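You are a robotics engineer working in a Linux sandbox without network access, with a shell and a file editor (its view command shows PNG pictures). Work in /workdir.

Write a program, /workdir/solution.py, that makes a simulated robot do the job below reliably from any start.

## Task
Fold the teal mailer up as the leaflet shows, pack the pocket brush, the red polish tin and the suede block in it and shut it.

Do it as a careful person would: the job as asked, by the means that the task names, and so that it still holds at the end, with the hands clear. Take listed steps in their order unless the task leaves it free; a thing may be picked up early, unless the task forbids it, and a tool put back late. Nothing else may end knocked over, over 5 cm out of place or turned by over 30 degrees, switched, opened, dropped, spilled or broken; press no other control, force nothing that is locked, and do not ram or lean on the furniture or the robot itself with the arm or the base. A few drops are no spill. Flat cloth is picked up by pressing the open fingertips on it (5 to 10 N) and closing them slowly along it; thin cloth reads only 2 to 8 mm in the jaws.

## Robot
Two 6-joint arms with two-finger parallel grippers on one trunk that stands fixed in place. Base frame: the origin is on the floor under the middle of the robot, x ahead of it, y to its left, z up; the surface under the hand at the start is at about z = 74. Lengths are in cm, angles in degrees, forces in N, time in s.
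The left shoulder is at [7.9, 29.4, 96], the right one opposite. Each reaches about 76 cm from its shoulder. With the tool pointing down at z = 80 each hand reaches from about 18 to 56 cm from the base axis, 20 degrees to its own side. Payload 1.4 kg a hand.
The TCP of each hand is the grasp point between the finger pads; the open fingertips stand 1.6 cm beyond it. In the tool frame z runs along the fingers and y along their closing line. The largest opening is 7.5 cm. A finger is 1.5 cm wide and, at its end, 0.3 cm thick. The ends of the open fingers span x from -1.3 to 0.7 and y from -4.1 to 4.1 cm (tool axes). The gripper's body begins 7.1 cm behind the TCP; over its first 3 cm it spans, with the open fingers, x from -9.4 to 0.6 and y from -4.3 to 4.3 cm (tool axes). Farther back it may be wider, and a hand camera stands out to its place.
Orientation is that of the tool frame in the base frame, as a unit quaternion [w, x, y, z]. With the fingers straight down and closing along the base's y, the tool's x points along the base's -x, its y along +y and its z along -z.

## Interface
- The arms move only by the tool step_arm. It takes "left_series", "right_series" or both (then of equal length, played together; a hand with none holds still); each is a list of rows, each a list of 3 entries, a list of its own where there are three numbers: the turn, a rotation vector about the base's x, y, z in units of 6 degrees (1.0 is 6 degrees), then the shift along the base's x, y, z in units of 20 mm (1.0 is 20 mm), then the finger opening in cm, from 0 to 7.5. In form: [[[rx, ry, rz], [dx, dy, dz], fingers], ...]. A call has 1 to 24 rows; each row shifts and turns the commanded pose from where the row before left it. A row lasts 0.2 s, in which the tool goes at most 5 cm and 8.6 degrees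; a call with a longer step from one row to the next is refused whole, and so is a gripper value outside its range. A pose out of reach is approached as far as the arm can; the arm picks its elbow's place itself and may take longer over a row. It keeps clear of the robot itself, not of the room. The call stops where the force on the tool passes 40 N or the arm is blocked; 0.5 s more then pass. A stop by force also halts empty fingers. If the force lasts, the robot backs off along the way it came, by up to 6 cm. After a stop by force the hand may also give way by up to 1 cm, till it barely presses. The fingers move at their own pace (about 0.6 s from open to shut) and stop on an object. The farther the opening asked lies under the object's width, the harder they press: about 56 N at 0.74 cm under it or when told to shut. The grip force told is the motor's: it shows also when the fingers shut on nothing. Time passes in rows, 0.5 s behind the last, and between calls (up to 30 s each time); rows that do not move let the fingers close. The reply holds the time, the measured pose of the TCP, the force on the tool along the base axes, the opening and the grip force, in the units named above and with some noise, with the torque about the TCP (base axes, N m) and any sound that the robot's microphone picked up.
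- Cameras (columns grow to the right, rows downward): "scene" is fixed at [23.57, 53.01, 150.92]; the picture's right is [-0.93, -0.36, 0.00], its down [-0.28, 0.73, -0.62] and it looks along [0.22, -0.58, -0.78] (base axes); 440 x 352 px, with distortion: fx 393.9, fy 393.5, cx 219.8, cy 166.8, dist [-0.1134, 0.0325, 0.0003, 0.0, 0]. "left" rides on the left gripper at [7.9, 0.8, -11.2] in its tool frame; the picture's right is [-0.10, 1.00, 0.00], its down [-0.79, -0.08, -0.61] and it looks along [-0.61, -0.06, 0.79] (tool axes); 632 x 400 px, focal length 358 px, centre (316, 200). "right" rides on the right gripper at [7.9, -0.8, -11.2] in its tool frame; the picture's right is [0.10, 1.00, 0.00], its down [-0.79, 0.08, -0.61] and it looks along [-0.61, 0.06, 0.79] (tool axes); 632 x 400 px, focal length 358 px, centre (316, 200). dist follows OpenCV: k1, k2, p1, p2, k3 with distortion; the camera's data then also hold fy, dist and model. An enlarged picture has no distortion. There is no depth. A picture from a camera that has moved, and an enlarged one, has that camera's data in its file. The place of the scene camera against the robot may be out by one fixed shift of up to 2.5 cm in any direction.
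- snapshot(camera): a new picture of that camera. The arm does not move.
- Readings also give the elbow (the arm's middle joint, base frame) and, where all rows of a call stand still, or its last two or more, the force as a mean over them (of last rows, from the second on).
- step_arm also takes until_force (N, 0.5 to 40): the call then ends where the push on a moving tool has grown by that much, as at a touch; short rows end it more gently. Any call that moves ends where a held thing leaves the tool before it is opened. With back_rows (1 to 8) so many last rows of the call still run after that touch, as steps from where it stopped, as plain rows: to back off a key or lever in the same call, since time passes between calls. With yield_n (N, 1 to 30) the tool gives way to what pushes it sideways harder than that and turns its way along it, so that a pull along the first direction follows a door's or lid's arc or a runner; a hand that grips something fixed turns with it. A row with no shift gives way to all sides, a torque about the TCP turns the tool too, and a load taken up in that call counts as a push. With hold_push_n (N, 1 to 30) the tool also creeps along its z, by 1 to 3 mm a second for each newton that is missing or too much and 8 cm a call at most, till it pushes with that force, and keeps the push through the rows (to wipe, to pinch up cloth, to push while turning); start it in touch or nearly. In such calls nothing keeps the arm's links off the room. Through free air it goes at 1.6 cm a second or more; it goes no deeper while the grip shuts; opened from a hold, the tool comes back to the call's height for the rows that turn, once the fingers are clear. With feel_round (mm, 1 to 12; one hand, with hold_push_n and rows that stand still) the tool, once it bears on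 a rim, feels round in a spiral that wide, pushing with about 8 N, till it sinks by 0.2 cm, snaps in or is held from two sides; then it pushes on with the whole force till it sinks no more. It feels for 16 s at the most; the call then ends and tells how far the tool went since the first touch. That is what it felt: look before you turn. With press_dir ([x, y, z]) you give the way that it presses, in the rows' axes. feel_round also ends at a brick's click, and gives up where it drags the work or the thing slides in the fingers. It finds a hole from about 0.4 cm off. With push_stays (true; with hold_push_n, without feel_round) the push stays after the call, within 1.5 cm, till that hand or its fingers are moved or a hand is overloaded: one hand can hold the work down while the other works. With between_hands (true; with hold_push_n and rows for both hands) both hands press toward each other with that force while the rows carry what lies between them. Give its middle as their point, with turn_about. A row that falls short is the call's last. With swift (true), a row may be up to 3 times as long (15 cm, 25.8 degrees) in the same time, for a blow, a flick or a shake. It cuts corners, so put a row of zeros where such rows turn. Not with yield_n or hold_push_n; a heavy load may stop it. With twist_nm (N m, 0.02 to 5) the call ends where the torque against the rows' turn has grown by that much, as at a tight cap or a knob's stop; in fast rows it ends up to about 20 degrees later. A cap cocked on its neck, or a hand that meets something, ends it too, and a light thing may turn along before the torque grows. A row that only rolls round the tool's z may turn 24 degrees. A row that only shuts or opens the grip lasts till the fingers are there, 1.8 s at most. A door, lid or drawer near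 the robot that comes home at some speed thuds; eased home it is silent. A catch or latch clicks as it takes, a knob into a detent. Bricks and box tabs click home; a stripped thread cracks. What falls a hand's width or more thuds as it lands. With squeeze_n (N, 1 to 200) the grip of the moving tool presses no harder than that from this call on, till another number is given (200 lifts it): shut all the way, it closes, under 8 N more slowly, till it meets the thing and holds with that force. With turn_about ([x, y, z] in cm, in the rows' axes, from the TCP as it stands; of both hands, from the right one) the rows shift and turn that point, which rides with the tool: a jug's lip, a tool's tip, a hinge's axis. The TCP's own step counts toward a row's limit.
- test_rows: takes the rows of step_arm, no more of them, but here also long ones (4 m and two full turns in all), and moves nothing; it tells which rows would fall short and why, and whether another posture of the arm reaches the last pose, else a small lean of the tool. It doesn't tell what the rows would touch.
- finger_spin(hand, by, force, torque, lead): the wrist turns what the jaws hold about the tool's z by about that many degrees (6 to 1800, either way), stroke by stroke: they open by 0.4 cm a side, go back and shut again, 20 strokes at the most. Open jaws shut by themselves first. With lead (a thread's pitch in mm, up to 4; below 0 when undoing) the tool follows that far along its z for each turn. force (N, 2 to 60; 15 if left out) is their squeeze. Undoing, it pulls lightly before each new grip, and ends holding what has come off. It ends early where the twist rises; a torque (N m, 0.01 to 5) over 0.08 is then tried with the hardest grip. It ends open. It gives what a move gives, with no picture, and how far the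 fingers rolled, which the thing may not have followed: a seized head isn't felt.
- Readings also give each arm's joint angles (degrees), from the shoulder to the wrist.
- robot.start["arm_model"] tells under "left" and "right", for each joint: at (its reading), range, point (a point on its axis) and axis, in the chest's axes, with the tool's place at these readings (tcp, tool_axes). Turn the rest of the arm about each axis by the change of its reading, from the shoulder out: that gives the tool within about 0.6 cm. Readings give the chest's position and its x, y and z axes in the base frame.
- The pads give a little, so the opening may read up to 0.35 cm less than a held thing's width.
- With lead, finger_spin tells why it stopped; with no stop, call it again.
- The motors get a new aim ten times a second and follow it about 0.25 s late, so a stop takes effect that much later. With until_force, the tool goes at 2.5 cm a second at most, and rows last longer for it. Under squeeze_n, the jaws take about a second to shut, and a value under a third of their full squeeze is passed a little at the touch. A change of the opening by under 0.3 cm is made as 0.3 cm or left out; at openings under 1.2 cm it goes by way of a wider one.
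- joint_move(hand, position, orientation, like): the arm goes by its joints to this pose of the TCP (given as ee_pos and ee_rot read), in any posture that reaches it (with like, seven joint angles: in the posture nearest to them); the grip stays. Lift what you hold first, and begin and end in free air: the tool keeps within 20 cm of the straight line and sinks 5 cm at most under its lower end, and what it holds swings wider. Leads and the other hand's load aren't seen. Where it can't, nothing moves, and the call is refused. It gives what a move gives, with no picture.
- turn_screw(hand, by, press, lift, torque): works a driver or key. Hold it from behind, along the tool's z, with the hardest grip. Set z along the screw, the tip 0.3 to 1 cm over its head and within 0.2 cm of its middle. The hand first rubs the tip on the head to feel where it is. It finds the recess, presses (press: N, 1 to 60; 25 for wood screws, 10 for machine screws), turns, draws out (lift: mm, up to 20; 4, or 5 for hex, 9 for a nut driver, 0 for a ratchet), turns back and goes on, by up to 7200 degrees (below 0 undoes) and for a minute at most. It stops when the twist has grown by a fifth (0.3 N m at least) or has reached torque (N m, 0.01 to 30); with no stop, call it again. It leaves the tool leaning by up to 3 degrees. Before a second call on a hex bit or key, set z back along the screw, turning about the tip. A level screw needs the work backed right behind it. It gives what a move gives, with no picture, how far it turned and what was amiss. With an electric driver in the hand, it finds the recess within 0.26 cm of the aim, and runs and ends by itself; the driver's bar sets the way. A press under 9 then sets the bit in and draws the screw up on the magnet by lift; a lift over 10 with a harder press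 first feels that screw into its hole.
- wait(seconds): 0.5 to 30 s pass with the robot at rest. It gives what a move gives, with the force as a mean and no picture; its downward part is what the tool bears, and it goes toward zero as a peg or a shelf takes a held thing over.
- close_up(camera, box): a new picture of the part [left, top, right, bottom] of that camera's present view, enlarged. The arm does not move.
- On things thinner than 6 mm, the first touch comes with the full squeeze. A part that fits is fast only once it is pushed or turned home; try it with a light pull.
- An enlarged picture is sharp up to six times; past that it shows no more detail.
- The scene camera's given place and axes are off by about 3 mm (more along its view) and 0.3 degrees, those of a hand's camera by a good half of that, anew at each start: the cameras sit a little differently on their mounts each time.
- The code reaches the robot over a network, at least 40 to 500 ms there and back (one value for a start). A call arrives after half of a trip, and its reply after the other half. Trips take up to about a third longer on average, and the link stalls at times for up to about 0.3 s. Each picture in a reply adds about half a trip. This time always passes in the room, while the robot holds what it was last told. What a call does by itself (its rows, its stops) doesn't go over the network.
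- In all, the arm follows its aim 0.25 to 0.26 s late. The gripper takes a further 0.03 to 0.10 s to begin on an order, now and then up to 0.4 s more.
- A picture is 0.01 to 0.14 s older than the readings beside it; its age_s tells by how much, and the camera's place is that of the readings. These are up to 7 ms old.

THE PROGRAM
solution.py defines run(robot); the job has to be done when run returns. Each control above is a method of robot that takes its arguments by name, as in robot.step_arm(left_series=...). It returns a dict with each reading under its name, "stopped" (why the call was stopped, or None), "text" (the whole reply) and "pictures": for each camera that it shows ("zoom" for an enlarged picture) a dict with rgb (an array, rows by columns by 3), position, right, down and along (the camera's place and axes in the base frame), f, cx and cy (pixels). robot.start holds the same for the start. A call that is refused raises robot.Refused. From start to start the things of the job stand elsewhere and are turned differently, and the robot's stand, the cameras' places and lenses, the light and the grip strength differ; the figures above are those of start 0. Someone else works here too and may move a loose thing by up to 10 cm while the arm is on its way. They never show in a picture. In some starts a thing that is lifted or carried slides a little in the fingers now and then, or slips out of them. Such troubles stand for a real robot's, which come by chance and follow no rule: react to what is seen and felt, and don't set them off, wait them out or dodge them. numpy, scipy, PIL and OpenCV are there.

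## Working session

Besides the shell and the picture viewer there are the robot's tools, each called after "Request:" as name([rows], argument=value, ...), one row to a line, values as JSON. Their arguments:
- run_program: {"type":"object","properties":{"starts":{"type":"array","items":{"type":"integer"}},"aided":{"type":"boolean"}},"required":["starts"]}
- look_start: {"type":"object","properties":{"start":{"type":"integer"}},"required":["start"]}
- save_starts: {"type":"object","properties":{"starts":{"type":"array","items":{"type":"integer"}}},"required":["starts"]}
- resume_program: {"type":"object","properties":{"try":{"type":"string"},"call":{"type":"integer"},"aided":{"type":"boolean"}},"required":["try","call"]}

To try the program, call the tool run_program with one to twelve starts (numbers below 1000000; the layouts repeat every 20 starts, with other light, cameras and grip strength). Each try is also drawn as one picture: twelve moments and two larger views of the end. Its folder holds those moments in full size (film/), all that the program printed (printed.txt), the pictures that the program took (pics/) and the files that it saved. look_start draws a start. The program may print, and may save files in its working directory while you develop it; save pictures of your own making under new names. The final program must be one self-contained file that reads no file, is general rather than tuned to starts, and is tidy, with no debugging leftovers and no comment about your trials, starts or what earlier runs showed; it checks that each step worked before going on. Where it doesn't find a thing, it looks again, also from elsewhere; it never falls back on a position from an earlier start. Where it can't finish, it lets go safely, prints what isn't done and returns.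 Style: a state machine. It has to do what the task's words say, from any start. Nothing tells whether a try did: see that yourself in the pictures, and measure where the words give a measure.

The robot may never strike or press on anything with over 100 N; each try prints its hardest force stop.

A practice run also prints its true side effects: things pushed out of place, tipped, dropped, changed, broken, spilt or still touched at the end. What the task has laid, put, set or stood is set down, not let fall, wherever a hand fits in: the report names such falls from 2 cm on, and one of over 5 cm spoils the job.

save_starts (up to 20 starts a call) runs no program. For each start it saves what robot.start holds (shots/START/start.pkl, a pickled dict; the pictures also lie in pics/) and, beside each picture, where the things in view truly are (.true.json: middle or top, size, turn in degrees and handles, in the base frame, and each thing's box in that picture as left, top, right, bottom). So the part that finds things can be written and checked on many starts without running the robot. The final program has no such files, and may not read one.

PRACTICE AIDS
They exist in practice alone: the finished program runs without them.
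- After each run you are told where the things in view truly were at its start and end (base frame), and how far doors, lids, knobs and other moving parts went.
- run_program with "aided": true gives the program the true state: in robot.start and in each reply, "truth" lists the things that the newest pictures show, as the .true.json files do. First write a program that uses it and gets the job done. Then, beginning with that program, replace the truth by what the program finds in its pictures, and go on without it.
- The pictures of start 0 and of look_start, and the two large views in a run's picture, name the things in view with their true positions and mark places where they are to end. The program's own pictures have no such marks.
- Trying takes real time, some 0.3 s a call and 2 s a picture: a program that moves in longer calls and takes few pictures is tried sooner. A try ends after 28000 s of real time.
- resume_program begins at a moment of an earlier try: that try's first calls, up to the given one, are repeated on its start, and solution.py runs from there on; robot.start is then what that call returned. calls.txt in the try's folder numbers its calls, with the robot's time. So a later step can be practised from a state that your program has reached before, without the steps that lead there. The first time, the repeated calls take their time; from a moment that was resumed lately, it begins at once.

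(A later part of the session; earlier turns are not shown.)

Request:
run_program(starts=[309,310,304,305,307,311,315,317,319,326,328,332])

```text
start 309: the program ran to its end; ended at 1128 s after 563 calls; force stops 0; side effects: none; picture: runs/119_start309/film.png
truly, at the start (base frame, cm): teal mailer middle [41.1, -4.5, 74.1], turned -112.0 degrees; pocket brush middle [53.4, 19.4, 75.0], turned -10.0 degrees; teal mailer inside top [41.5, -4.6, 74.2], turned -112.0 degrees; red polish tin middle [65.1, -39.6, 74.9], turned 12.0 degrees; suede block middle [43.8, -28.6, 74.9], turned 52.0 degrees; teal mailer right inner wall middle [34.9, -19.5, 74.1], turned to -0.0 degrees (shut 90.0, open 0.0); teal mailer right wall top middle [36.0, -17.0, 74.1], turned to -0.0 degrees (shut 90.0, open 0.0); teal mailer right front ear middle [30.6, -10.9, 74.1], turned to -0.0 degrees (shut 90.0, open 0.0); teal mailer right outer wall middle [37.0, -14.4, 74.1], turned to -0.0 degrees (shut 90.0, open 0.0); teal mailer right back ear middle [44.1, -16.4, 74.1], turned to 0.0 degrees (shut 90.0, open 0.0); teal mailer front wall middle [34.3, -1.7, 74.1], turned to 0.0 degrees (shut 90.0, open 0.0); teal mailer back wall middle [48.0, -7.3, 74.1], turned to -0.0 degrees (shut 90.0, open 0.0); teal mailer right lid wing middle [51.4, -18.6, 74.1], turned to 0.0 degrees (shut 90.0, open 0.0); teal mailer lid middle [54.8, -10.1, 74.1], turned to -0.0 degrees (shut 90.0, open 0.0); teal mailer left front ear middle [38.2, 7.5, 74.1], turned to -0.0 degrees (shut 90.0, open 0.0); teal mailer left outer wall middle [45.2, 5.4, 74.1], turned to -0.0 degrees (shut 90.0, open 0.0)
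truly, at the end (base frame, cm): teal mailer right wall top middle [44.3, -8.5, 79.3], turned to 94.5 degrees (shut 90.0, open 0.0); teal mailer left wall top middle [44.4, 7.3, 79.3], turned to 95.3 degrees (shut 90.0, open 0.0); teal mailer right outer wall middle [44.3, -8.7, 76.7], turned to 89.5 degrees (shut 90.0, open 0.0); teal mailer right inner wall middle [44.3, -8.2, 76.7], turned to 84.7 degrees (shut 90.0, open 0.0); teal mailer right lid wing middle [44.2, -7.7, 77.2], turned to 93.3 degrees (shut 90.0, open 0.0); teal mailer left outer wall middle [44.4, 7.5, 76.7], turned to 89.5 degrees (shut 90.0, open 0.0); teal mailer left lid wing middle [44.4, 6.7, 77.2], turned to 88.8 degrees (shut 90.0, open 0.0); teal mailer front wall middle [39.5, -0.5, 76.7], turned to 89.4 degrees (shut 90.0, open 0.0); teal mailer tuck flap middle [39.7, -0.5, 76.6], turned to 88.1 degrees (shut 90.0, open 0.0); teal mailer lid middle [44.4, -0.6, 79.1], turned to 91.4 degrees (shut 90.0, open 0.0); teal mailer back wall middle [49.1, -0.6, 76.7], turned to 91.1 degrees (shut 90.0, open 0.0)
truly, parts that move: teal mailer right inner wall turns from 90 (shut) to 0 (open) degrees: -0 at the start, -0 to 108 on the way, 84.7 at the end; teal mailer right wall top turns from 90 (shut) to 0 (open) degrees: -0 at the start, -0.1 to 103.3 on the way, 94.5 at the end; teal mailer right front ear turns from 90 (shut) to 0 (open) degrees: -0 at the start, -0 to 166.1 on the way, 89.4 at the end; teal mailer right outer wall turns from 90 (shut) to 0 (open) degrees: -0 at the start, -0 to 90.5 on the way, 89.5 at the end; teal mailer right back ear turns from 90 (shut) to 0 (open) degrees: 0 at the start, -50.3 to 171.8 on the way, 89.4 at the end; teal mailer front wall turns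 from 90 (shut) to 0 (open) degrees: 0 at the start, 0 to 90.7 on the way, 89.4 at the end; teal mailer back wall turns from 90 (shut) to 0 (open) degrees: -0 at the start, -0 to 164.3 on the way, 91.1 at the end; teal mailer right lid wing turns from 90 (shut) to 0 (open) degrees: 0 at the start, 0 to 172 on the way, 93.3 at the end
The mailer is folded, packed and shut.

start 310: the program ran to its end; ended at 1109 s after 554 calls; force stops 0; side effects: none; picture: runs/119_start310/film.png
truly, at the start (base frame, cm): teal mailer middle [44.6, -6.1, 74.1], turned -74.0 degrees; pocket brush middle [51.3, 19.0, 75.0], turned -58.0 degrees; teal mailer inside top [45.0, -6.0, 74.2], turned -74.0 degrees; red polish tin middle [61.0, -32.0, 74.9], turned -29.0 degrees; suede block middle [64.1, -4.0, 75.1], turned 22.0 degrees; teal mailer left front ear middle [34.9, 1.5, 74.1], turned to -0.0 degrees (shut 90.0, open 0.0); teal mailer left inner wall middle [40.1, 9.6, 74.1], turned to -0.0 degrees (shut 90.0, open 0.0); teal mailer left wall top middle [40.9, 6.9, 74.1], turned to -0.0 degrees (shut 90.0, open 0.0); teal mailer left outer wall middle [41.7, 4.2, 74.1], turned to -0.0 degrees (shut 90.0, open 0.0); teal mailer left back ear middle [48.9, 5.5, 74.1], turned to 0.0 degrees (shut 90.0, open 0.0); teal mailer front wall middle [37.5, -8.1, 74.1], turned to -0.0 degrees (shut 90.0, open 0.0); teal mailer right front ear middle [40.3, -17.6, 74.1], turned to -0.0 degrees (shut 90.0, open 0.0); teal mailer right outer wall middle [47.5, -16.3, 74.1], turned to 0.0 degrees (shut 90.0, open 0.0); teal mailer right wall top middle [48.3, -19.1, 74.1], turned to 0.0 degrees (shut 90.0, open 0.0); teal mailer right inner wall middle [49.1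, -21.7, 74.1], turned to 0.0 degrees (shut 90.0, open 0.0); teal mailer back wall middle [51.8, -4.0, 74.1], turned to -0.0 degrees (shut 90.0, open 0.0)
truly, at the end (base frame, cm): teal mailer right wall top middle [43.5, -8.0, 79.3], turned to 96.0 degrees (shut 90.0, open 0.0); teal mailer right outer wall middle [43.4, -8.2, 76.7], turned to 89.5 degrees (shut 90.0, open 0.0); teal mailer left wall top middle [44.1, 7.8, 79.3], turned to 94.9 degrees (shut 90.0, open 0.0); teal mailer right inner wall middle [43.5, -7.7, 76.7], turned to 83.2 degrees (shut 90.0, open 0.0); teal mailer right lid wing middle [43.5, -7.2, 77.2], turned to 93.2 degrees (shut 90.0, open 0.0); teal mailer left outer wall middle [44.2, 8.0, 76.7], turned to 89.5 degrees (shut 90.0, open 0.0); teal mailer left lid wing middle [44.1, 7.2, 77.2], turned to 88.8 degrees (shut 90.0, open 0.0); teal mailer left inner wall middle [44.1, 7.5, 76.7], turned to 84.2 degrees (shut 90.0, open 0.0); teal mailer lid middle [43.8, -0.1, 79.1], turned to 91.4 degrees (shut 90.0, open 0.0); teal mailer front wall middle [38.9, 0.1, 76.7], turned to 89.4 degrees (shut 90.0, open 0.0); teal mailer tuck flap middle [39.1, 0.1, 76.6], turned to 88.1 degrees (shut 90.0, open 0.0); teal mailer back wall middle [48.6, -0.3, 76.7], turned to 91.1 degrees (shut 90.0, open 0.0)
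truly, parts that move: teal mailer left front ear turns from 90 (shut) to 0 (open) degrees: -0 at the start, -0 to 166.7 on the way, 89.4 at the end; teal mailer left inner wall turns from 90 (shut) to 0 (open) degrees: -0 at the start, -0 to 106.2 on the way, 84.2 at the end; teal mailer left wall top turns from 90 (shut) to 0 (open) degrees: -0 at the start, -0 to 103.3 on the way, 94.9 at the end; teal mailer left outer wall turns from 90 (shut) to 0 (open) degrees: -0 at the start, -0 to 90.5 on the way, 89.5 at the end; teal mailer left back ear turns from 90 (shut) to 0 (open) degrees: 0 at the start, -67.2 to 171.2 on the way, 89.4 at the end; teal mailer front wall turns from 90 (shut) to 0 (open) degrees: -0 at the start, -0 to 90.8 on the way, 89.4 at the end; teal mailer right front ear turns from 90 (shut) to 0 (open) degrees: -0 at the start, -0 to 167.2 on the way, 89.4 at the end; teal mailer right outer wall turns from 90 (shut) to 0 (open) degrees: 0 at the start, 0 to 90.5 on the way, 89.5 at the end
The mailer is folded, packed and shut.

start 304: the program ran to its end; ended at 1160 s after 543 calls; force stops 0; side effects: none; picture: runs/119_start304/film.png
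truly, at the start (base frame, cm): teal mailer middle [47.2, 13.2, 74.1], turned -113.0 degrees; pocket brush middle [64.8, 30.8, 75.0], turned -81.0 degrees; teal mailer inside top [47.6, 13.0, 74.2], turned -113.0 degrees; red polish tin middle [62.8, -3.9, 74.9], turned -29.0 degrees; suede block middle [70.9, -20.6, 74.9], turned 25.0 degrees; teal mailer front wall middle [40.4, 16.1, 74.1], turned to 0.0 degrees (shut 90.0, open 0.0); teal mailer left front ear middle [44.4, 25.1, 74.1], turned to -0.0 degrees (shut 90.0, open 0.0); teal mailer right front ear middle [36.6, 6.9, 74.1], turned to -0.0 degrees (shut 90.0, open 0.0); teal mailer left outer wall middle [51.4, 23.0, 74.1], turned to -0.0 degrees (shut 90.0, open 0.0); teal mailer right outer wall middle [43.0, 3.3, 74.1], turned to -0.0 degrees (shut 90.0, open 0.0); teal mailer left wall top middle [52.5, 25.6, 74.1], turned to -0.0 degrees (shut 90.0, open 0.0); teal mailer right wall top middle [41.9, 0.7, 74.1], turned to -0.0 degrees (shut 90.0, open 0.0); teal mailer back wall middle [54.1, 10.2, 74.1], turned to -0.0 degrees (shut 90.0, open 0.0); teal mailer left inner wall middle [53.6, 28.2, 74.1], turned to -0.0 degrees (shut 90.0, open 0.0); teal mailer right inner wall middle [40.9, -1.8, 74.1], turned to -0.0 degrees (shut 90.0, open 0.0); teal mailer left back ear middle [57.8, 19.5, 74.1], turned to 0.0 degrees (shut 90.0, open 0.0)
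truly, at the end (base frame, cm): teal mailer right wall top middle [45.4, -7.6, 79.3], turned to 94.7 degrees (shut 90.0, open 0.0); teal mailer left wall top middle [45.4, 8.2, 79.3], turned to 94.3 degrees (shut 90.0, open 0.0); teal mailer right outer wall middle [45.4, -7.8, 76.7], turned to 89.5 degrees (shut 90.0, open 0.0); teal mailer right inner wall middle [45.4, -7.3, 76.7], turned to 84.5 degrees (shut 90.0, open 0.0); teal mailer right lid wing middle [45.4, -6.8, 77.2], turned to 94.2 degrees (shut 90.0, open 0.0); teal mailer left outer wall middle [45.4, 8.4, 76.7], turned to 89.5 degrees (shut 90.0, open 0.0); teal mailer left lid wing middle [45.4, 7.6, 77.2], turned to 89.1 degrees (shut 90.0, open 0.0); teal mailer left inner wall middle [45.4, 7.9, 76.7], turned to 84.8 degrees (shut 90.0, open 0.0); teal mailer front wall middle [40.5, 0.3, 76.7], turned to 89.5 degrees (shut 90.0, open 0.0); teal mailer tuck flap middle [40.7, 0.3, 76.6], turned to 88.0 degrees (shut 90.0, open 0.0); teal mailer lid middle [45.4, 0.3, 79.1], turned to 91.5 degrees (shut 90.0, open 0.0); teal mailer back wall middle [50.2, 0.3, 76.7], turned to 91.0 degrees (shut 90.0, open 0.0)
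truly, parts that move: teal mailer front wall turns from 90 (shut) to 0 (open) degrees: 0 at the start, 0 to 90.9 on the way, 89.5 at the end; teal mailer left front ear turns from 90 (shut) to 0 (open) degrees: -0 at the start, -0 to 163.3 on the way, 89.4 at the end; teal mailer right front ear turns from 90 (shut) to 0 (open) degrees: -0 at the start, -0 to 167.1 on the way, 89.4 at the end; teal mailer left outer wall turns from 90 (shut) to 0 (open) degrees: -0 at the start, -0 to 90.5 on the way, 89.5 at the end; teal mailer right outer wall turns from 90 (shut) to 0 (open) degrees: -0 at the start, -0 to 90.5 on the way, 89.5 at the end; teal mailer left wall top turns from 90 (shut) to 0 (open) degrees: -0 at the start, -0 to 103.3 on the way, 94.3 at the end; teal mailer right wall top turns from 90 (shut) to 0 (open) degrees: -0 at the start, -0 to 103.3 on the way, 94.7 at the end; teal mailer back wall turns from 90 (shut) to 0 (open) degrees: -0 at the start, -0.1 to 167.9 on the way, 91 at the end
The mailer is folded, packed and shut.

start 305: the program ran to its end; ended at 1317 s after 589 calls; force stops 0; side effects: none; picture: runs/119_start305/film.png
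truly, at the start (base frame, cm): teal mailer middle [45.9, 37.7, 74.1], turned -50.0 degrees; pocket brush middle [52.7, -6.2, 75.0], turned 30.0 degrees; teal mailer inside top [46.2, 37.9, 74.2], turned -50.0 degrees; red polish tin middle [40.6, -10.0, 74.9], turned 143.0 degrees; suede block middle [39.2, -21.5, 74.9], turned 146.0 degrees; teal mailer front wall middle [40.3, 32.9, 74.1], turned to 0.0 degrees (shut 90.0, open 0.0); teal mailer right front ear middle [46.7, 25.4, 74.1], turned to -0.0 degrees (shut 90.0, open 0.0); teal mailer left front ear middle [34.0, 40.6, 74.1], turned to -0.0 degrees (shut 90.0, open 0.0); teal mailer right outer wall middle [52.8, 29.5, 74.1], turned to -0.0 degrees (shut 90.0, open 0.0); teal mailer right wall top middle [54.6, 27.3, 74.1], turned to -0.0 degrees (shut 90.0, open 0.0); teal mailer left outer wall middle [39.1, 45.9, 74.1], turned to -0.0 degrees (shut 90.0, open 0.0); teal mailer right inner wall middle [56.4, 25.2, 74.1], turned to -0.0 degrees (shut 90.0, open 0.0); teal mailer left wall top middle [37.3, 48.1, 74.1], turned to -0.0 degrees (shut 90.0, open 0.0); teal mailer back wall middle [51.7, 42.5, 74.1], turned to -0.0 degrees (shut 90.0, open 0.0); teal mailer left inner wall middle [35.5, 50.2, 74.1], turned to -0.0 degrees (shut 90.0, open 0.0); teal mailer right back ear middle [57.9, 34.7, 74.1], turned to 0.0 degrees (shut 90.0, open 0.0)
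truly, at the end (base frame, cm): teal mailer right wall top middle [44.7, -7.9, 79.3], turned to 95.1 degrees (shut 90.0, open 0.0); teal mailer left wall top middle [45.4, 7.8, 79.3], turned to 94.5 degrees (shut 90.0, open 0.0); teal mailer right outer wall middle [44.7, -8.1, 76.7], turned to 89.5 degrees (shut 90.0, open 0.0); teal mailer left outer wall middle [45.4, 8.0, 76.7], turned to 89.5 degrees (shut 90.0, open 0.0); teal mailer right inner wall middle [44.8, -7.6, 76.7], turned to 84.1 degrees (shut 90.0, open 0.0); teal mailer right lid wing middle [44.8, -7.1, 77.2], turned to 96.7 degrees (shut 90.0, open 0.0); teal mailer left lid wing middle [45.3, 7.2, 77.2], turned to 90.3 degrees (shut 90.0, open 0.0); teal mailer front wall middle [40.2, 0.2, 76.7], turned to 89.4 degrees (shut 90.0, open 0.0); teal mailer tuck flap middle [40.4, 0.1, 76.6], turned to 88.0 degrees (shut 90.0, open 0.0); teal mailer lid middle [45.1, 0.0, 79.1], turned to 91.5 degrees (shut 90.0, open 0.0); teal mailer back wall middle [49.9, -0.2, 76.7], turned to 91.0 degrees (shut 90.0, open 0.0)
truly, parts that move: teal mailer front wall turns from 90 (shut) to 0 (open) degrees: 0 at the start, 0 to 90.9 on the way, 89.4 at the end; teal mailer right front ear turns from 90 (shut) to 0 (open) degrees: -0 at the start, -0 to 163.9 on the way, 89.4 at the end; teal mailer left front ear turns from 90 (shut) to 0 (open) degrees: -0 at the start, -0 to 168.5 on the way, 89.4 at the end; teal mailer right outer wall turns from 90 (shut) to 0 (open) degrees: -0 at the start, -0 to 90.5 on the way, 89.5 at the end; teal mailer right wall top turns from 90 (shut) to 0 (open) degrees: -0 at the start, -0 to 103.4 on the way, 95.1 at the end; teal mailer left outer wall turns from 90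 (shut) to 0 (open) degrees: -0 at the start, -0 to 90.5 on the way, 89.5 at the end; teal mailer right inner wall turns from 90 (shut) to 0 (open) degrees: -0 at the start, -0 to 103.9 on the way, 84.1 at the end; teal mailer left wall top turns from 90 (shut) to 0 (open) degrees: -0 at the start, -0 to 103.3 on the way, 94.5 at the end
Trying again: row 2 (row 2: the arm would meet the other arm; short by 0.5 cm and 0.0 degrees)
Trying again: stopped in row 4 (right hand): the held thing left the tool; the commanded pose is now the measured one
The mailer is folded, packed and shut.

start 307: the program ran to its end; ended at 1114 s after 581 calls; force stops 0; side effects: none; picture: runs/119_start307/film.png
truly, at the start (base frame, cm): teal mailer middle [32.3, 11.1, 74.1], turned -73.0 degrees; pocket brush middle [59.0, 40.8, 75.0], turned -9.0 degrees; teal mailer inside top [32.7, 11.2, 74.2], turned -73.0 degrees; red polish tin middle [42.6, -21.5, 74.9], turned -23.0 degrees; suede block middle [41.9, -13.3, 74.9], turned -69.0 degrees; teal mailer left back ear middle [36.4, 22.7, 74.1], turned to 0.0 degrees (shut 90.0, open 0.0); teal mailer right front ear middle [28.2, -0.5, 74.1], turned to -0.0 degrees (shut 90.0, open 0.0); teal mailer left outer wall middle [29.2, 21.4, 74.1], turned to -0.0 degrees (shut 90.0, open 0.0); teal mailer left wall top middle [28.4, 24.1, 74.1], turned to -0.0 degrees (shut 90.0, open 0.0); teal mailer left inner wall middle [27.6, 26.7, 74.1], turned to -0.0 degrees (shut 90.0, open 0.0); teal mailer right wall top middle [36.2, -1.8, 74.1], turned to -0.0 degrees (shut 90.0, open 0.0); teal mailer right inner wall middle [37.0, -4.5, 74.1], turned to -0.0 degrees (shut 90.0, open 0.0); teal mailer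 back wall middle [39.5, 13.3, 74.1], turned to -0.0 degrees (shut 90.0, open 0.0); teal mailer right outer wall middle [35.4, 0.9, 74.1], turned to -0.0 degrees (shut 90.0, open 0.0); teal mailer left lid wing middle [44.0, 24.2, 74.1], turned to 0.0 degrees (shut 90.0, open 0.0); teal mailer left front ear middle [22.5, 18.5, 74.1], turned to -0.0 degrees (shut 90.0, open 0.0)
truly, at the end (base frame, cm): teal mailer middle [44.2, 0.1, 74.1], turned -90.0 degrees; red polish tin middle [45.8, 0.6, 75.1], turned 116.0 degrees; suede block middle [44.2, -4.5, 75.1], turned -89.0 degrees; teal mailer right wall top middle [44.1, -7.7, 79.3], turned to 96.5 degrees (shut 90.0, open 0.0); teal mailer left wall top middle [44.2, 8.0, 79.3], turned to 94.3 degrees (shut 90.0, open 0.0); teal mailer right lid wing middle [43.7, -7.1, 78.5], turned to 91.7 degrees (shut 90.0, open 0.0); teal mailer left lid wing middle [43.8, 7.4, 78.5], turned to 89.0 degrees (shut 90.0, open 0.0); teal mailer right outer wall middle [44.1, -8.0, 76.7], turned to 89.5 degrees (shut 90.0, open 0.0); teal mailer left outer wall middle [44.2, 8.2, 76.7], turned to 89.5 degrees (shut 90.0, open 0.0); teal mailer tuck flap middle [39.6, 0.2, 79.1], turned to 100.4 degrees (shut 90.0, open 0.0); teal mailer lid middle [44.3, 0.1, 80.3], turned to 75.9 degrees (shut 90.0, open 0.0); teal mailer front wall middle [39.3, 0.2, 76.7], turned to 89.2 degrees (shut 90.0, open 0.0); teal mailer back wall middle [49.0, 0.1, 76.7], turned to 91.3 degrees (shut 90.0, open 0.0); leaflet middle [67.5, 10.9, 87.3], turned -92.0 degrees
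truly, parts that move: teal mailer left back ear turns from 90 (shut) to 0 (open) degrees: 0 at the start, -53.1 to 168.4 on the way, 89.4 at the end; teal mailer right front ear turns from 90 (shut) to 0 (open) degrees: -0 at the start, -0 to 164.8 on the way, 89.4 at the end; teal mailer left outer wall turns from 90 (shut) to 0 (open) degrees: -0 at the start, -0 to 90.5 on the way, 89.5 at the end; teal mailer left wall top turns from 90 (shut) to 0 (open) degrees: -0 at the start, -0 to 103.3 on the way, 94.3 at the end; teal mailer left inner wall turns from 90 (shut) to 0 (open) degrees: -0 at the start, -0 to 108.3 on the way, 84.8 at the end; teal mailer right wall top turns from 90 (shut) to 0 (open) degrees: -0 at the start, -0 to 103.5 on the way, 96.5 at the end; teal mailer right inner wall turns from 90 (shut) to 0 (open) degrees: -0 at the start, -0 to 107.1 on the way, 82.7 at the end; teal mailer back wall turns from 90 (shut) to 0 (open) degrees: -0 at the start, -0 to 166 on the way, 91.3 at the end
The mailer is folded, packed and shut.

start 311: the program ran to its end; ended at 1044 s after 563 calls; force stops 0; side effects: none; picture: runs/119_start311/film.png
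truly, at the start (base frame, cm): teal mailer middle [32.3, 2.1, 74.1], turned -106.0 degrees; pocket brush middle [47.3, 23.9, 75.0], turned 109.0 degrees; teal mailer inside top [32.7, 2.0, 74.2], turned -106.0 degrees; red polish tin middle [51.2, -19.6, 74.9], turned 28.0 degrees; suede block middle [47.0, -28.6, 74.9], turned -136.0 degrees; teal mailer left front ear middle [28.1, 13.7, 74.1], turned to -0.0 degrees (shut 90.0, open 0.0); teal mailer left outer wall middle [35.3, 12.4, 74.1], turned to -0.0 degrees (shut 90.0, open 0.0); teal mailer left wall top middle [36.1, 15.1, 74.1], turned to -0.0 degrees (shut 90.0, open 0.0); teal mailer left inner wall middle [36.8, 17.8, 74.1], turned to -0.0 degrees (shut 90.0, open 0.0); teal mailer front wall middle [25.2, 4.2, 74.1], turned to 0.0 degrees (shut 90.0, open 0.0); teal mailer left back ear middle [42.1, 9.7, 74.1], turned to 0.0 degrees (shut 90.0, open 0.0); teal mailer back wall middle [39.5, 0.1, 74.1], turned to -0.0 degrees (shut 90.0, open 0.0); teal mailer left lid wing middle [49.2, 6.8, 74.1], turned to 0.0 degrees (shut 90.0, open 0.0); teal mailer right front ear middle [22.6, -5.4, 74.1], turned to -0.0 degrees (shut 90.0, open 0.0); teal mailer lid middle [46.6, -1.9, 74.1], turned to -0.0 degrees (shut 90.0, open 0.0); teal mailer right outer wall middle [29.4, -8.1, 74.1], turned to -0.0 degrees (shut 90.0, open 0.0)
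truly, at the end (base frame, cm): teal mailer right wall top middle [44.8, -9.2, 79.3], turned to 94.3 degrees (shut 90.0, open 0.0); teal mailer left wall top middle [45.3, 6.6, 79.3], turned to 93.7 degrees (shut 90.0, open 0.0); teal mailer right outer wall middle [44.8, -9.4, 76.7], turned to 89.5 degrees (shut 90.0, open 0.0); teal mailer right inner wall middle [44.8, -8.9, 76.7], turned to 84.9 degrees (shut 90.0, open 0.0); teal mailer right lid wing middle [44.8, -8.5, 77.2], turned to 92.4 degrees (shut 90.0, open 0.0); teal mailer left outer wall middle [45.3, 6.8, 76.7], turned to 89.5 degrees (shut 90.0, open 0.0); teal mailer left lid wing middle [45.2, 6.0, 77.2], turned to 88.8 degrees (shut 90.0, open 0.0); teal mailer lid middle [45.0, -1.3, 79.1], turned to 91.3 degrees (shut 90.0, open 0.0); teal mailer front wall middle [40.1, -1.2, 76.7], turned to 89.3 degrees (shut 90.0, open 0.0); teal mailer tuck flap middle [40.3, -1.2, 76.6], turned to 88.2 degrees (shut 90.0, open 0.0); teal mailer back wall middle [49.8, -1.5, 76.7], turned to 91.1 degrees (shut 90.0, open 0.0)
truly, parts that move: teal mailer left front ear turns from 90 (shut) to 0 (open) degrees: -0 at the start, -0 to 165 on the way, 89.4 at the end; teal mailer left outer wall turns from 90 (shut) to 0 (open) degrees: -0 at the start, -0 to 90.5 on the way, 89.5 at the end; teal mailer left wall top turns from 90 (shut) to 0 (open) degrees: -0 at the start, -0.1 to 103.5 on the way, 93.7 at the end; teal mailer left inner wall turns from 90 (shut) to 0 (open) degrees: -0 at the start, -0 to 104.2 on the way, 85.5 at the end; teal mailer front wall turns from 90 (shut) to 0 (open) degrees: 0 at the start, 0 to 90.8 on the way, 89.3 at the end; teal mailer left back ear turns from 90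 (shut) to 0 (open) degrees: 0 at the start, -52.2 to 168.2 on the way, 89.4 at the end; teal mailer back wall turns from 90 (shut) to 0 (open) degrees: -0 at the start, -0 to 166 on the way, 91.1 at the end; teal mailer left lid wing turns from 90 (shut) to 0 (open) degrees: 0 at the start, -0.2 to 172 on the way, 88.8 at the end
The mailer is folded, packed and shut.

start 315: the program ran to its end; ended at 1246 s after 622 calls; force stops 0; side effects: none; picture: runs/119_start315/film.png
truly, at the start (base frame, cm): teal mailer middle [28.8, 16.2, 74.1], turned -67.0 degrees; pocket brush middle [41.8, 24.8, 75.2], turned -42.0 degrees; teal mailer inside top [29.1, 16.3, 74.2], turned -67.0 degrees; red polish tin middle [40.1, -27.6, 74.9], turned 58.0 degrees; teal mailer right inner wall middle [35.1, 1.2, 74.1], turned to -0.0 degrees (shut 90.0, open 0.0); teal mailer right wall top middle [34.0, 3.7, 74.1], turned to -0.0 degrees (shut 90.0, open 0.0); teal mailer right front ear middle [25.9, 4.2, 74.1], turned to -0.0 degrees (shut 90.0, open 0.0); teal mailer right outer wall middle [32.9, 6.3, 74.1], turned to -0.0 degrees (shut 90.0, open 0.0); teal mailer back wall middle [35.6, 19.1, 74.1], turned to -0.0 degrees (shut 90.0, open 0.0); teal mailer front wall middle [21.9, 13.3, 74.1], turned to -0.0 degrees (shut 90.0, open 0.0); teal mailer left outer wall middle [24.6, 26.0, 74.1], turned to 0.0 degrees (shut 90.0, open 0.0); teal mailer left back ear middle [31.6, 28.2, 74.1], turned to 0.0 degrees (shut 90.0, open 0.0); teal mailer left front ear middle [18.2, 22.5, 74.1], turned to -0.0 degrees (shut 90.0, open 0.0); teal mailer left wall top middle [23.5, 28.6, 74.1], turned to 0.0 degrees (shut 90.0, open 0.0); teal mailer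 right back ear middle [39.3, 9.9, 74.1], turned to 0.0 degrees (shut 90.0, open 0.0); teal mailer left inner wall middle [22.4, 31.2, 74.1], turned to 0.0 degrees (shut 90.0, open 0.0)
truly, at the end (base frame, cm): teal mailer left wall top middle [44.0, 8.2, 79.3], turned to 95.0 degrees (shut 90.0, open 0.0); teal mailer right wall top middle [44.0, -7.6, 79.3], turned to 95.7 degrees (shut 90.0, open 0.0); teal mailer left outer wall middle [44.0, 8.4, 76.7], turned to 89.5 degrees (shut 90.0, open 0.0); teal mailer right outer wall middle [44.0, -7.8, 76.7], turned to 89.5 degrees (shut 90.0, open 0.0); teal mailer left lid wing middle [44.0, 7.5, 77.2], turned to 91.2 degrees (shut 90.0, open 0.0); teal mailer right inner wall middle [44.0, -7.3, 76.7], turned to 83.5 degrees (shut 90.0, open 0.0); teal mailer right lid wing middle [43.9, -6.7, 77.2], turned to 96.1 degrees (shut 90.0, open 0.0); teal mailer front wall middle [39.1, 0.3, 76.7], turned to 89.4 degrees (shut 90.0, open 0.0); teal mailer tuck flap middle [39.3, 0.3, 76.6], turned to 88.1 degrees (shut 90.0, open 0.0); teal mailer lid middle [44.0, 0.3, 79.1], turned to 91.4 degrees (shut 90.0, open 0.0); leaflet middle [66.9, 19.3, 87.3], turned -93.0 degrees; teal mailer back wall middle [48.8, 0.3, 76.7], turned to 91.1 degrees (shut 90.0, open 0.0)
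truly, parts that move: teal mailer right inner wall turns from 90 (shut) to 0 (open) degrees: -0 at the start, -0.1 to 107.8 on the way, 83.5 at the end; teal mailer right wall top turns from 90 (shut) to 0 (open) degrees: -0 at the start, -0 to 103.6 on the way, 95.7 at the end; teal mailer right front ear turns from 90 (shut) to 0 (open) degrees: -0 at the start, -0 to 157.4 on the way, 89.4 at the end; teal mailer right outer wall turns from 90 (shut) to 0 (open) degrees: -0 at the start, -0 to 90.5 on the way, 89.5 at the end; teal mailer back wall turns from 90 (shut) to 0 (open) degrees: -0 at the start, -0.1 to 163.6 on the way, 91.1 at the end; teal mailer front wall turns from 90 (shut) to 0 (open) degrees: -0 at the start, -0 to 91.5 on the way, 89.4 at the end; teal mailer left outer wall turns from 90 (shut) to 0 (open) degrees: 0 at the start, 0 to 90.5 on the way, 89.5 at the end; teal mailer left back ear turns from 90 (shut) to 0 (open) degrees: 0 at the start, -45.8 to 164.9 on the way, 89.4 at the end
The mailer is folded, packed and shut.

start 317: the program ran to its end; ended at 1282 s after 630 calls; force stops 1, the hardest at 40 N; side effects: none; picture: runs/119_start317/film.png
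truly, at the start (base frame, cm): teal mailer middle [39.2, -1.1, 74.1], turned 106.0 degrees; pocket brush middle [40.6, 28.8, 75.0], turned -20.0 degrees; teal mailer inside top [38.8, -1.2, 74.2], turned 106.0 degrees; red polish tin middle [34.2, -28.9, 74.9], turned 92.0 degrees; suede block middle [45.6, -26.2, 74.9], turned -125.0 degrees; teal mailer left back ear middle [34.9, -12.7, 74.1], turned to 0.0 degrees (shut 90.0, open 0.0); teal mailer right back ear middle [29.4, 6.4, 74.1], turned to 0.0 degrees (shut 90.0, open 0.0); teal mailer right lid wing middle [22.3, 3.5, 74.1], turned to 0.0 degrees (shut 90.0, open 0.0); teal mailer left wall top middle [42.9, -14.1, 74.1], turned to -0.0 degrees (shut 90.0, open 0.0); teal mailer left inner wall middle [43.7, -16.8, 74.1], turned to -0.0 degrees (shut 90.0, open 0.0); teal mailer left lid wing middle [27.4, -14.1, 74.1], turned to 0.0 degrees (shut 90.0, open 0.0); teal mailer left outer wall middle [42.1, -11.4, 74.1], turned to -0.0 degrees (shut 90.0, open 0.0); teal mailer back wall middle [32.0, -3.2, 74.1], turned to -0.0 degrees (shut 90.0, open 0.0); teal mailer lid middle [25.0, -5.2, 74.1], turned to -0.0 degrees (shut 90.0, open 0.0); teal mailer right outer wall middle [36.2, 9.1, 74.1], turned to -0.0 degrees (shut 90.0, open 0.0); teal mailer right wall top middle [35.4, 11.9, 74.1], turned to -0.0 degrees (shut 90.0, open 0.0)
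truly, at the end (base frame, cm): teal mailer right wall top middle [43.5, -8.7, 79.3], turned to 94.3 degrees (shut 90.0, open 0.0); teal mailer left wall top middle [43.2, 7.0, 79.3], turned to 94.8 degrees (shut 90.0, open 0.0); teal mailer right outer wall middle [43.6, -8.9, 76.7], turned to 89.5 degrees (shut 90.0, open 0.0); teal mailer right inner wall middle [43.5, -8.4, 76.7], turned to 84.9 degrees (shut 90.0, open 0.0); teal mailer right lid wing middle [43.5, -8.0, 77.2], turned to 92.6 degrees (shut 90.0, open 0.0); teal mailer left outer wall middle [43.1, 7.3, 76.7], turned to 89.5 degrees (shut 90.0, open 0.0); teal mailer left lid wing middle [43.2, 6.4, 77.2], turned to 88.9 degrees (shut 90.0, open 0.0); teal mailer left inner wall middle [43.2, 6.7, 76.7], turned to 84.4 degrees (shut 90.0, open 0.0); teal mailer front wall middle [38.5, -1.0, 76.7], turned to 89.4 degrees (shut 90.0, open 0.0); teal mailer tuck flap middle [38.7, -1.0, 76.6], turned to 88.0 degrees (shut 90.0, open 0.0); teal mailer lid middle [43.4, -0.8, 79.1], turned to 91.5 degrees (shut 90.0, open 0.0); teal mailer back wall middle [48.2, -0.7, 76.7], turned to 91.0 degrees (shut 90.0, open 0.0)
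truly, parts that move: teal mailer left back ear turns from 90 (shut) to 0 (open) degrees: 0 at the start, -57.2 to 170.9 on the way, 89.4 at the end; teal mailer right back ear turns from 90 (shut) to 0 (open) degrees: 0 at the start, -57.3 to 171.7 on the way, 89.4 at the end; teal mailer right lid wing turns from 90 (shut) to 0 (open) degrees: 0 at the start, 0 to 172 on the way, 92.6 at the end; teal mailer left wall top turns from 90 (shut) to 0 (open) degrees: -0 at the start, -0 to 103.3 on the way, 94.8 at the end; teal mailer left inner wall turns from 90 (shut) to 0 (open) degrees: -0 at the start, -0 to 107.7 on the way, 84.4 at the end; teal mailer left lid wing turns from 90 (shut) to 0 (open) degrees: 0 at the start, 0 to 172 on the way, 88.9 at the end; teal mailer left outer wall turns from 90 (shut) to 0 (open) degrees: -0 at the start, -0 to 90.5 on the way, 89.5 at the end; teal mailer back wall turns from 90 (shut) to 0 (open) degrees: -0 at the start, -0 to 166.3 on the way, 91 at the end
Trying again: stopped in row 3 (left hand): the force on the tool passed its limit at 40 N (the readings are from after the stop); the commanded pose is now the measured one
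The mailer is folded, packed and shut.

start 319: the program ran to its end; ended at 1177 s after 558 calls; force stops 0; side effects: none; picture: runs/119_start319/film.png
truly, at the start (base frame, cm): teal mailer middle [34.8, 20.2, 74.1], turned -125.0 degrees; pocket brush middle [61.4, 28.4, 75.0], turned 155.0 degrees; teal mailer inside top [35.1, 20.0, 74.2], turned -125.0 degrees; red polish tin middle [32.7, -30.7, 74.9], turned 1.0 degrees; suede block middle [49.4, -18.1, 74.9], turned 114.0 degrees; teal mailer right lid wing middle [41.8, 4.2, 74.1], turned to 0.0 degrees (shut 90.0, open 0.0); teal mailer right back ear middle [35.1, 7.9, 74.1], turned to 0.0 degrees (shut 90.0, open 0.0); teal mailer right inner wall middle [25.5, 6.9, 74.1], turned to -0.0 degrees (shut 90.0, open 0.0); teal mailer right wall top middle [27.1, 9.1, 74.1], turned to -0.0 degrees (shut 90.0, open 0.0); teal mailer right front ear middle [23.2, 16.2, 74.1], turned to -0.0 degrees (shut 90.0, open 0.0); teal mailer right outer wall middle [28.7, 11.5, 74.1], turned to -0.0 degrees (shut 90.0, open 0.0); teal mailer front wall middle [28.7, 24.5, 74.1], turned to 0.0 degrees (shut 90.0, open 0.0); teal mailer back wall middle [40.9, 16.0, 74.1], turned to -0.0 degrees (shut 90.0, open 0.0); teal mailer left front ear middle [34.5, 32.5, 74.1], turned to -0.0 degrees (shut 90.0, open 0.0); teal mailer lid middle [46.9, 11.8, 74.1], turned to -0.0 degrees (shut 90.0, open 0.0); teal mailer left outer wall middle [40.9, 29.0, 74.1], turned to -0.0 degrees (shut 90.0, open 0.0)
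truly, at the end (base frame, cm): teal mailer right wall top middle [43.5, -8.1, 79.3], turned to 94.7 degrees (shut 90.0, open 0.0); teal mailer left wall top middle [43.4, 7.6, 79.3], turned to 94.9 degrees (shut 90.0, open 0.0); teal mailer right outer wall middle [43.5, -8.3, 76.7], turned to 89.5 degrees (shut 90.0, open 0.0); teal mailer left outer wall middle [43.4, 7.9, 76.7], turned to 89.5 degrees (shut 90.0, open 0.0); teal mailer left lid wing middle [43.4, 7.1, 77.2], turned to 88.8 degrees (shut 90.0, open 0.0); teal mailer right inner wall middle [43.5, -7.8, 76.7], turned to 84.5 degrees (shut 90.0, open 0.0); teal mailer right lid wing middle [43.5, -7.3, 77.2], turned to 94.7 degrees (shut 90.0, open 0.0); teal mailer front wall middle [38.6, -0.3, 76.7], turned to 89.3 degrees (shut 90.0, open 0.0); teal mailer tuck flap middle [38.8, -0.3, 76.6], turned to 88.2 degrees (shut 90.0, open 0.0); teal mailer lid middle [43.5, -0.2, 79.1], turned to 91.3 degrees (shut 90.0, open 0.0); teal mailer back wall middle [48.3, -0.2, 76.7], turned to 91.2 degrees (shut 90.0, open 0.0)
truly, parts that move: teal mailer right lid wing turns from 90 (shut) to 0 (open) degrees: 0 at the start, 0 to 172 on the way, 94.7 at the end; teal mailer right back ear turns from 90 (shut) to 0 (open) degrees: 0 at the start, -61.3 to 172 on the way, 89.4 at the end; teal mailer right inner wall turns from 90 (shut) to 0 (open) degrees: -0 at the start, -0 to 107 on the way, 84.5 at the end; teal mailer right wall top turns from 90 (shut) to 0 (open) degrees: -0 at the start, -0 to 103.2 on the way, 94.7 at the end; teal mailer right front ear turns from 90 (shut) to 0 (open) degrees: -0 at the start, -0 to 167.2 on the way, 89.4 at the end; teal mailer right outer wall turns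 from 90 (shut) to 0 (open) degrees: -0 at the start, -0 to 90.5 on the way, 89.5 at the end; teal mailer front wall turns from 90 (shut) to 0 (open) degrees: 0 at the start, 0 to 91 on the way, 89.3 at the end; teal mailer back wall turns from 90 (shut) to 0 (open) degrees: -0 at the start, -0 to 167.8 on the way, 91.2 at the end
The mailer is folded, packed and shut.

start 326: the program ran to its end; ended at 1125 s after 551 calls; force stops 0; side effects: none; picture: runs/119_start326/film.png
truly, at the start (base frame, cm): teal mailer middle [33.6, 7.0, 74.1], turned -150.0 degrees; pocket brush middle [40.5, 40.7, 75.0], turned 95.0 degrees; teal mailer inside top [33.8, 6.7, 74.2], turned -150.0 degrees; red polish tin middle [40.3, -29.8, 74.9], turned -51.0 degrees; suede block middle [42.9, -21.3, 74.9], turned 6.0 degrees; teal mailer front wall middle [29.9, 13.5, 74.1], turned to 0.0 degrees (shut 90.0, open 0.0); teal mailer left front ear middle [38.5, 18.3, 74.1], turned to -0.0 degrees (shut 90.0, open 0.0); teal mailer right lid wing middle [33.1, -10.4, 74.1], turned to 0.0 degrees (shut 90.0, open 0.0); teal mailer right front ear middle [21.3, 8.4, 74.1], turned to -0.0 degrees (shut 90.0, open 0.0); teal mailer left outer wall middle [42.8, 12.4, 74.1], turned to -0.0 degrees (shut 90.0, open 0.0); teal mailer right outer wall middle [24.3, 1.7, 74.1], turned to -0.0 degrees (shut 90.0, open 0.0); teal mailer right back ear middle [28.6, -4.2, 74.1], turned to 0.0 degrees (shut 90.0, open 0.0); teal mailer back wall middle [37.3, 0.6, 74.1], turned to -0.0 degrees (shut 90.0, open 0.0); teal mailer left wall top middle [45.3, 13.8, 74.1], turned to -0.0 degrees (shut 90.0, open 0.0); teal mailer right wall top middle [21.9, 0.3,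 74.1], turned to -0.0 degrees (shut 90.0, open 0.0); teal mailer lid middle [41.0, -5.8, 74.1], turned to -0.0 degrees (shut 90.0, open 0.0)
truly, at the end (base frame, cm): teal mailer right wall top middle [43.3, -9.0, 79.3], turned to 94.5 degrees (shut 90.0, open 0.0); teal mailer left wall top middle [43.9, 6.7, 79.3], turned to 94.9 degrees (shut 90.0, open 0.0); teal mailer right outer wall middle [43.3, -9.2, 76.7], turned to 89.5 degrees (shut 90.0, open 0.0); teal mailer right inner wall middle [43.3, -8.7, 76.7], turned to 84.7 degrees (shut 90.0, open 0.0); teal mailer right lid wing middle [43.3, -8.2, 77.2], turned to 94.1 degrees (shut 90.0, open 0.0); teal mailer left outer wall middle [43.9, 7.0, 76.7], turned to 89.5 degrees (shut 90.0, open 0.0); teal mailer left lid wing middle [43.9, 6.1, 77.2], turned to 88.8 degrees (shut 90.0, open 0.0); teal mailer left inner wall middle [43.9, 6.4, 76.7], turned to 84.2 degrees (shut 90.0, open 0.0); teal mailer lid middle [43.7, -1.1, 79.1], turned to 91.5 degrees (shut 90.0, open 0.0); teal mailer front wall middle [38.8, -0.9, 76.7], turned to 89.4 degrees (shut 90.0, open 0.0); teal mailer tuck flap middle [39.0, -1.0, 76.6], turned to 88.0 degrees (shut 90.0, open 0.0); teal mailer back wall middle [48.4, -1.3, 76.7], turned to 91.0 degrees (shut 90.0, open 0.0)
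truly, parts that move: teal mailer front wall turns from 90 (shut) to 0 (open) degrees: 0 at the start, 0 to 90.7 on the way, 89.4 at the end; teal mailer left front ear turns from 90 (shut) to 0 (open) degrees: -0 at the start, -0 to 169.3 on the way, 89.4 at the end; teal mailer right lid wing turns from 90 (shut) to 0 (open) degrees: 0 at the start, 0 to 172 on the way, 94.1 at the end; teal mailer right front ear turns from 90 (shut) to 0 (open) degrees: -0 at the start, -0 to 168.8 on the way, 89.4 at the end; teal mailer left outer wall turns from 90 (shut) to 0 (open) degrees: -0 at the start, -0 to 90.5 on the way, 89.5 at the end; teal mailer right outer wall turns from 90 (shut) to 0 (open) degrees: -0 at the start, -0 to 90.5 on the way, 89.5 at the end; teal mailer right back ear turns from 90 (shut) to 0 (open) degrees: 0 at the start, -66.6 to 170.7 on the way, 89.4 at the end; teal mailer back wall turns from 90 (shut) to 0 (open) degrees: -0 at the start, -0 to 169 on the way, 91 at the end
The mailer is folded, packed and shut.

start 328: the program ran to its end; ended at 1208 s after 538 calls; force stops 0; side effects: none; picture: runs/119_start328/film.png
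truly, at the start (base frame, cm): teal mailer middle [38.0, 3.8, 74.1], turned -63.0 degrees; pocket brush middle [60.8, 28.7, 75.0], turned 73.0 degrees; teal mailer inside top [38.3, 4.0, 74.2], turned -63.0 degrees; red polish tin middle [55.6, -10.6, 74.9], turned 11.0 degrees; suede block middle [63.1, 9.1, 75.0], turned 17.0 degrees; teal mailer front wall middle [31.3, 0.5, 74.1], turned to 0.0 degrees (shut 90.0, open 0.0); teal mailer right front ear middle [35.9, -8.3, 74.1], turned to 0.0 degrees (shut 90.0, open 0.0); teal mailer left wall top middle [31.9, 15.9, 74.1], turned to -0.0 degrees (shut 90.0, open 0.0); teal mailer left outer wall middle [33.2, 13.4, 74.1], turned to -0.0 degrees (shut 90.0, open 0.0); teal mailer left inner wall middle [30.6, 18.4, 74.1], turned to -0.0 degrees (shut 90.0, open 0.0); teal mailer left front ear middle [27.0, 9.4, 74.1], turned to -0.0 degrees (shut 90.0, open 0.0); teal mailer right outer wall middle [42.8, -5.8, 74.1], turned to 0.0 degrees (shut 90.0, open 0.0); teal mailer left back ear middle [40.0, 15.9, 74.1], turned to 0.0 degrees (shut 90.0, open 0.0); teal mailer right wall top middle [44.0, -8.3, 74.1], turned to -0.0 degrees (shut 90.0, open 0.0); teal mailer right inner wall middle [45.3, -10.8, 74.1], turned to -0.0 degrees (shut 90.0, open 0.0); teal mailer back wall middle [44.6, 7.1, 74.1], turned to -0.0 degrees (shut 90.0, open 0.0)
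truly, at the end (base frame, cm): teal mailer right wall top middle [43.2, -8.1, 79.3], turned to 95.5 degrees (shut 90.0, open 0.0); teal mailer left wall top middle [43.7, 7.6, 79.3], turned to 93.7 degrees (shut 90.0, open 0.0); teal mailer right outer wall middle [43.2, -8.3, 76.7], turned to 89.5 degrees (shut 90.0, open 0.0); teal mailer right inner wall middle [43.2, -7.8, 76.7], turned to 83.6 degrees (shut 90.0, open 0.0); teal mailer right lid wing middle [43.2, -7.3, 77.2], turned to 96.2 degrees (shut 90.0, open 0.0); teal mailer left outer wall middle [43.7, 7.9, 76.7], turned to 89.5 degrees (shut 90.0, open 0.0); teal mailer left inner wall middle [43.7, 7.3, 76.7], turned to 85.5 degrees (shut 90.0, open 0.0); teal mailer left lid wing middle [43.7, 7.0, 77.2], turned to 90.6 degrees (shut 90.0, open 0.0); teal mailer lid middle [43.5, -0.2, 79.1], turned to 91.5 degrees (shut 90.0, open 0.0); teal mailer front wall middle [38.6, -0.1, 76.7], turned to 89.5 degrees (shut 90.0, open 0.0); teal mailer tuck flap middle [38.8, -0.1, 76.6], turned to 88.0 degrees (shut 90.0, open 0.0); teal mailer back wall middle [48.3, -0.4, 76.7], turned to 91.0 degrees (shut 90.0, open 0.0)
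truly, parts that move: teal mailer front wall turns from 90 (shut) to 0 (open) degrees: 0 at the start, 0 to 91.3 on the way, 89.5 at the end; teal mailer right front ear turns from 90 (shut) to 0 (open) degrees: 0 at the start, 0 to 167.2 on the way, 89.4 at the end; teal mailer left wall top turns from 90 (shut) to 0 (open) degrees: -0 at the start, -0.1 to 103.1 on the way, 93.7 at the end; teal mailer left outer wall turns from 90 (shut) to 0 (open) degrees: -0 at the start, -0 to 90.5 on the way, 89.5 at the end; teal mailer left inner wall turns from 90 (shut) to 0 (open) degrees: -0 at the start, -0.1 to 107.5 on the way, 85.5 at the end; teal mailer left front ear turns from 90 (shut) to 0 (open) degrees: -0 at the start, -0 to 165 on the way, 89.4 at the end; teal mailer right outer wall turns from 90 (shut) to 0 (open) degrees: 0 at the start, 0 to 90.5 on the way, 89.5 at the end; teal mailer left back ear turns from 90 (shut) to 0 (open) degrees: 0 at the start, -72.3 to 172 on the way, 89.4 at the end
The mailer is folded, packed and shut.

start 332: the program ran to its end; ended at 1272 s after 634 calls; force stops 0; side effects: none; picture: runs/119_start332/film.png
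truly, at the start (base frame, cm): teal mailer middle [27.0, 1.5, 74.1], turned -78.0 degrees; pocket brush middle [47.6, 36.6, 75.0], turned 73.0 degrees; teal mailer inside top [27.4, 1.6, 74.2], turned -78.0 degrees; red polish tin middle [34.4, -26.0, 74.9], turned 99.0 degrees; suede block middle [57.8, -7.2, 74.9], turned 106.0 degrees; teal mailer left lid wing middle [39.7, 13.6, 74.1], turned to 0.0 degrees (shut 90.0, open 0.0); teal mailer left back ear middle [32.1, 12.7, 74.1], turned to 0.0 degrees (shut 90.0, open 0.0); teal mailer left outer wall middle [24.8, 12.0, 74.1], turned to -0.0 degrees (shut 90.0, open 0.0); teal mailer left wall top middle [24.2, 14.7, 74.1], turned to -0.0 degrees (shut 90.0, open 0.0); teal mailer lid middle [41.5, 4.6, 74.1], turned to -0.0 degrees (shut 90.0, open 0.0); teal mailer back wall middle [34.3, 3.1, 74.1], turned to -0.0 degrees (shut 90.0, open 0.0); teal mailer left inner wall middle [23.6, 17.4, 74.1], turned to -0.0 degrees (shut 90.0, open 0.0); teal mailer tuck flap middle [48.4, 6.1, 74.1], turned to -0.0 degrees (shut 90.0, open 0.0); teal mailer right front ear middle [22.0, -9.7, 74.1], turned to -0.0 degrees (shut 90.0, open 0.0); teal mailer right wall top middle [29.9, -11.7, 74.1], turned to -0.0 degrees (shut 90.0, open 0.0); teal mailer right outer wall middle [29.3, -8.9, 74.1], turned to -0.0 degrees (shut 90.0, open 0.0)
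truly, at the end (base frame, cm): teal mailer left wall top middle [44.1, 9.5, 79.3], turned to 94.2 degrees (shut 90.0, open 0.0); teal mailer left outer wall middle [44.1, 9.7, 76.7], turned to 89.5 degrees (shut 90.0, open 0.0); teal mailer left lid wing middle [44.1, 8.9, 77.2], turned to 89.3 degrees (shut 90.0, open 0.0); teal mailer right wall top middle [43.3, -6.3, 79.3], turned to 95.8 degrees (shut 90.0, open 0.0); teal mailer right outer wall middle [43.3, -6.5, 76.7], turned to 89.5 degrees (shut 90.0, open 0.0); teal mailer right inner wall middle [43.3, -6.0, 76.7], turned to 83.4 degrees (shut 90.0, open 0.0); teal mailer right lid wing middle [43.3, -5.5, 77.2], turned to 94.7 degrees (shut 90.0, open 0.0); teal mailer front wall middle [38.9, 1.8, 76.7], turned to 89.4 degrees (shut 90.0, open 0.0); teal mailer tuck flap middle [39.1, 1.8, 76.6], turned to 88.1 degrees (shut 90.0, open 0.0); teal mailer lid middle [43.7, 1.6, 79.1], turned to 91.4 degrees (shut 90.0, open 0.0); teal mailer back wall middle [48.5, 1.4, 76.7], turned to 91.1 degrees (shut 90.0, open 0.0)
truly, parts that move: teal mailer left lid wing turns from 90 (shut) to 0 (open) degrees: 0 at the start, 0 to 172 on the way, 89.3 at the end; teal mailer left back ear turns from 90 (shut) to 0 (open) degrees: 0 at the start, -63.8 to 171.9 on the way, 89.4 at the end; teal mailer left outer wall turns from 90 (shut) to 0 (open) degrees: -0 at the start, -0 to 90.5 on the way, 89.5 at the end; teal mailer left wall top turns from 90 (shut) to 0 (open) degrees: -0 at the start, -0.5 to 103.1 on the way, 94.2 at the end; teal mailer lid turns from 90 (shut) to 0 (open) degrees: -0 at the start, -0.3 to 91.5 on the way, 91.4 at the end; teal mailer back wall turns from 90 (shut) to 0 (open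) degrees: -0 at the start, -0 to 168.3 on the way, 91.1 at the end; teal mailer left inner wall turns from 90 (shut) to 0 (open) degrees: -0 at the start, -0.5 to 107.4 on the way, 85 at the end; teal mailer tuck flap turns from 90 (shut) to 0 (open) degrees: -0 at the start, -0 to 139 on the way, 88.1 at the end
The mailer is folded, packed and shut.
```

```bash
cd /workdir; cat dev/lastred.py | head -30; tail -45 runs/119_start307/calls.txt | cut -c1-220; ls runs/119_start307 runs/119_start307/pics | tail -20
```

```text
import glob, cv2, numpy as np, os, sys
tiles=[]
for d in sorted(glob.glob(f'runs/{sys.argv[1]}_start*')):
    fs=sorted([f for f in glob.glob(d+'/pics/*.png') if 'scene' not in f], key=lambda f:int(os.path.basename(f).split('_')[0]))
    best=None
    for f in fs[::-1][:30]:
        im=cv2.imread(f); h=cv2.cvtColor(im,cv2.COLOR_BGR2HSV)
        red=((h[...,0]<5)|(h[...,0]>174))&(h[...,1]>140)&(h[...,2]>50)
        yel=(h[...,0]>18)&(h[...,0]<30)&(h[...,1]>190)&(h[...,2]>70)
        if red.sum()>1200:
            best=(f,im,red); break
    f,im,red=best
    ys,xs=np.nonzero(red); cx,cy=int(np.median(xs)),int(np.median(ys))
    x0=np.clip(cx-200,0,632-400); y0=np.clip(cy-150,0,400-300)
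    t=im[y0:y0+300,x0:x0+400].copy()
    t=(255*(t/255.)**0.7).astype(np.uint8)
    cv2.putText(t,d.split('_')[-1]+' '+os.path.basename(f),(5,18),0,0.6,(255,255,255),2)
    print(d,f,len(fs)-fs.index(f))
    tiles.append(t)
rows=[np.hstack(tiles[i:i+4]) for i in range(0,12,4)]
cv2.imwrite('view/inside106.png',np.vstack(rows))
537 995.5 s step_arm
538 999.7 s step_arm
539 1000.9 s step_arm
540 1004.1 s step_arm
541 1005.5 s step_arm
542 1009.7 s step_arm
543 1012.5 s step_arm
544 1012.5 s snapshot
545 1014.5 s step_arm
546 1014.6 s snapshot
547 1017.4 s step_arm
548 1020.2 s step_arm
549 1020.3 s snapshot
550 1022.1 s step_arm
551 1022.2 s snapshot
552 1025.5 s step_arm
553 1030.0 s step_arm
554 1035.4 s step_arm
555 1036.8 s step_arm
556 1040.2 s step_arm
557 1040.2 s snapshot
558 1042.7 s step_arm
559 1043.5 s step_arm
560 1043.6 s snapshot
561 1047.2 s step_arm
562 1049.6 s step_arm
563 1051.4 s step_arm
564 1054.8 s step_arm
565 1055.6 s joint_move
566 1055.7 s snapshot
567 1059.1 s step_arm
568 1061.5 s step_arm
569 1062.7 s step_arm
570 1065.1 s step_arm
571 1066.5 s step_arm
572 1097.1 s wait
573 1100.1 s step_arm
574 1103.3 s step_arm
575 1104.1 s joint_move
576 1104.1 s snapshot
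577 1107.2 s step_arm
578 1107.3 s snapshot
579 1109.2 s step_arm
580 1110.8 s step_arm
581 1114.2 s step_arm
591_left.json
591_left.png
599_left.json
599_left.png
601_left.json
601_left.png
604_right.json
604_right.png
606_right.json
606_right.png
612_right.json
612_right.png
616_right.json
616_right.png
622_right.json
622_right.png
633_left.json
633_left.png
635_left.json
635_left.png
```

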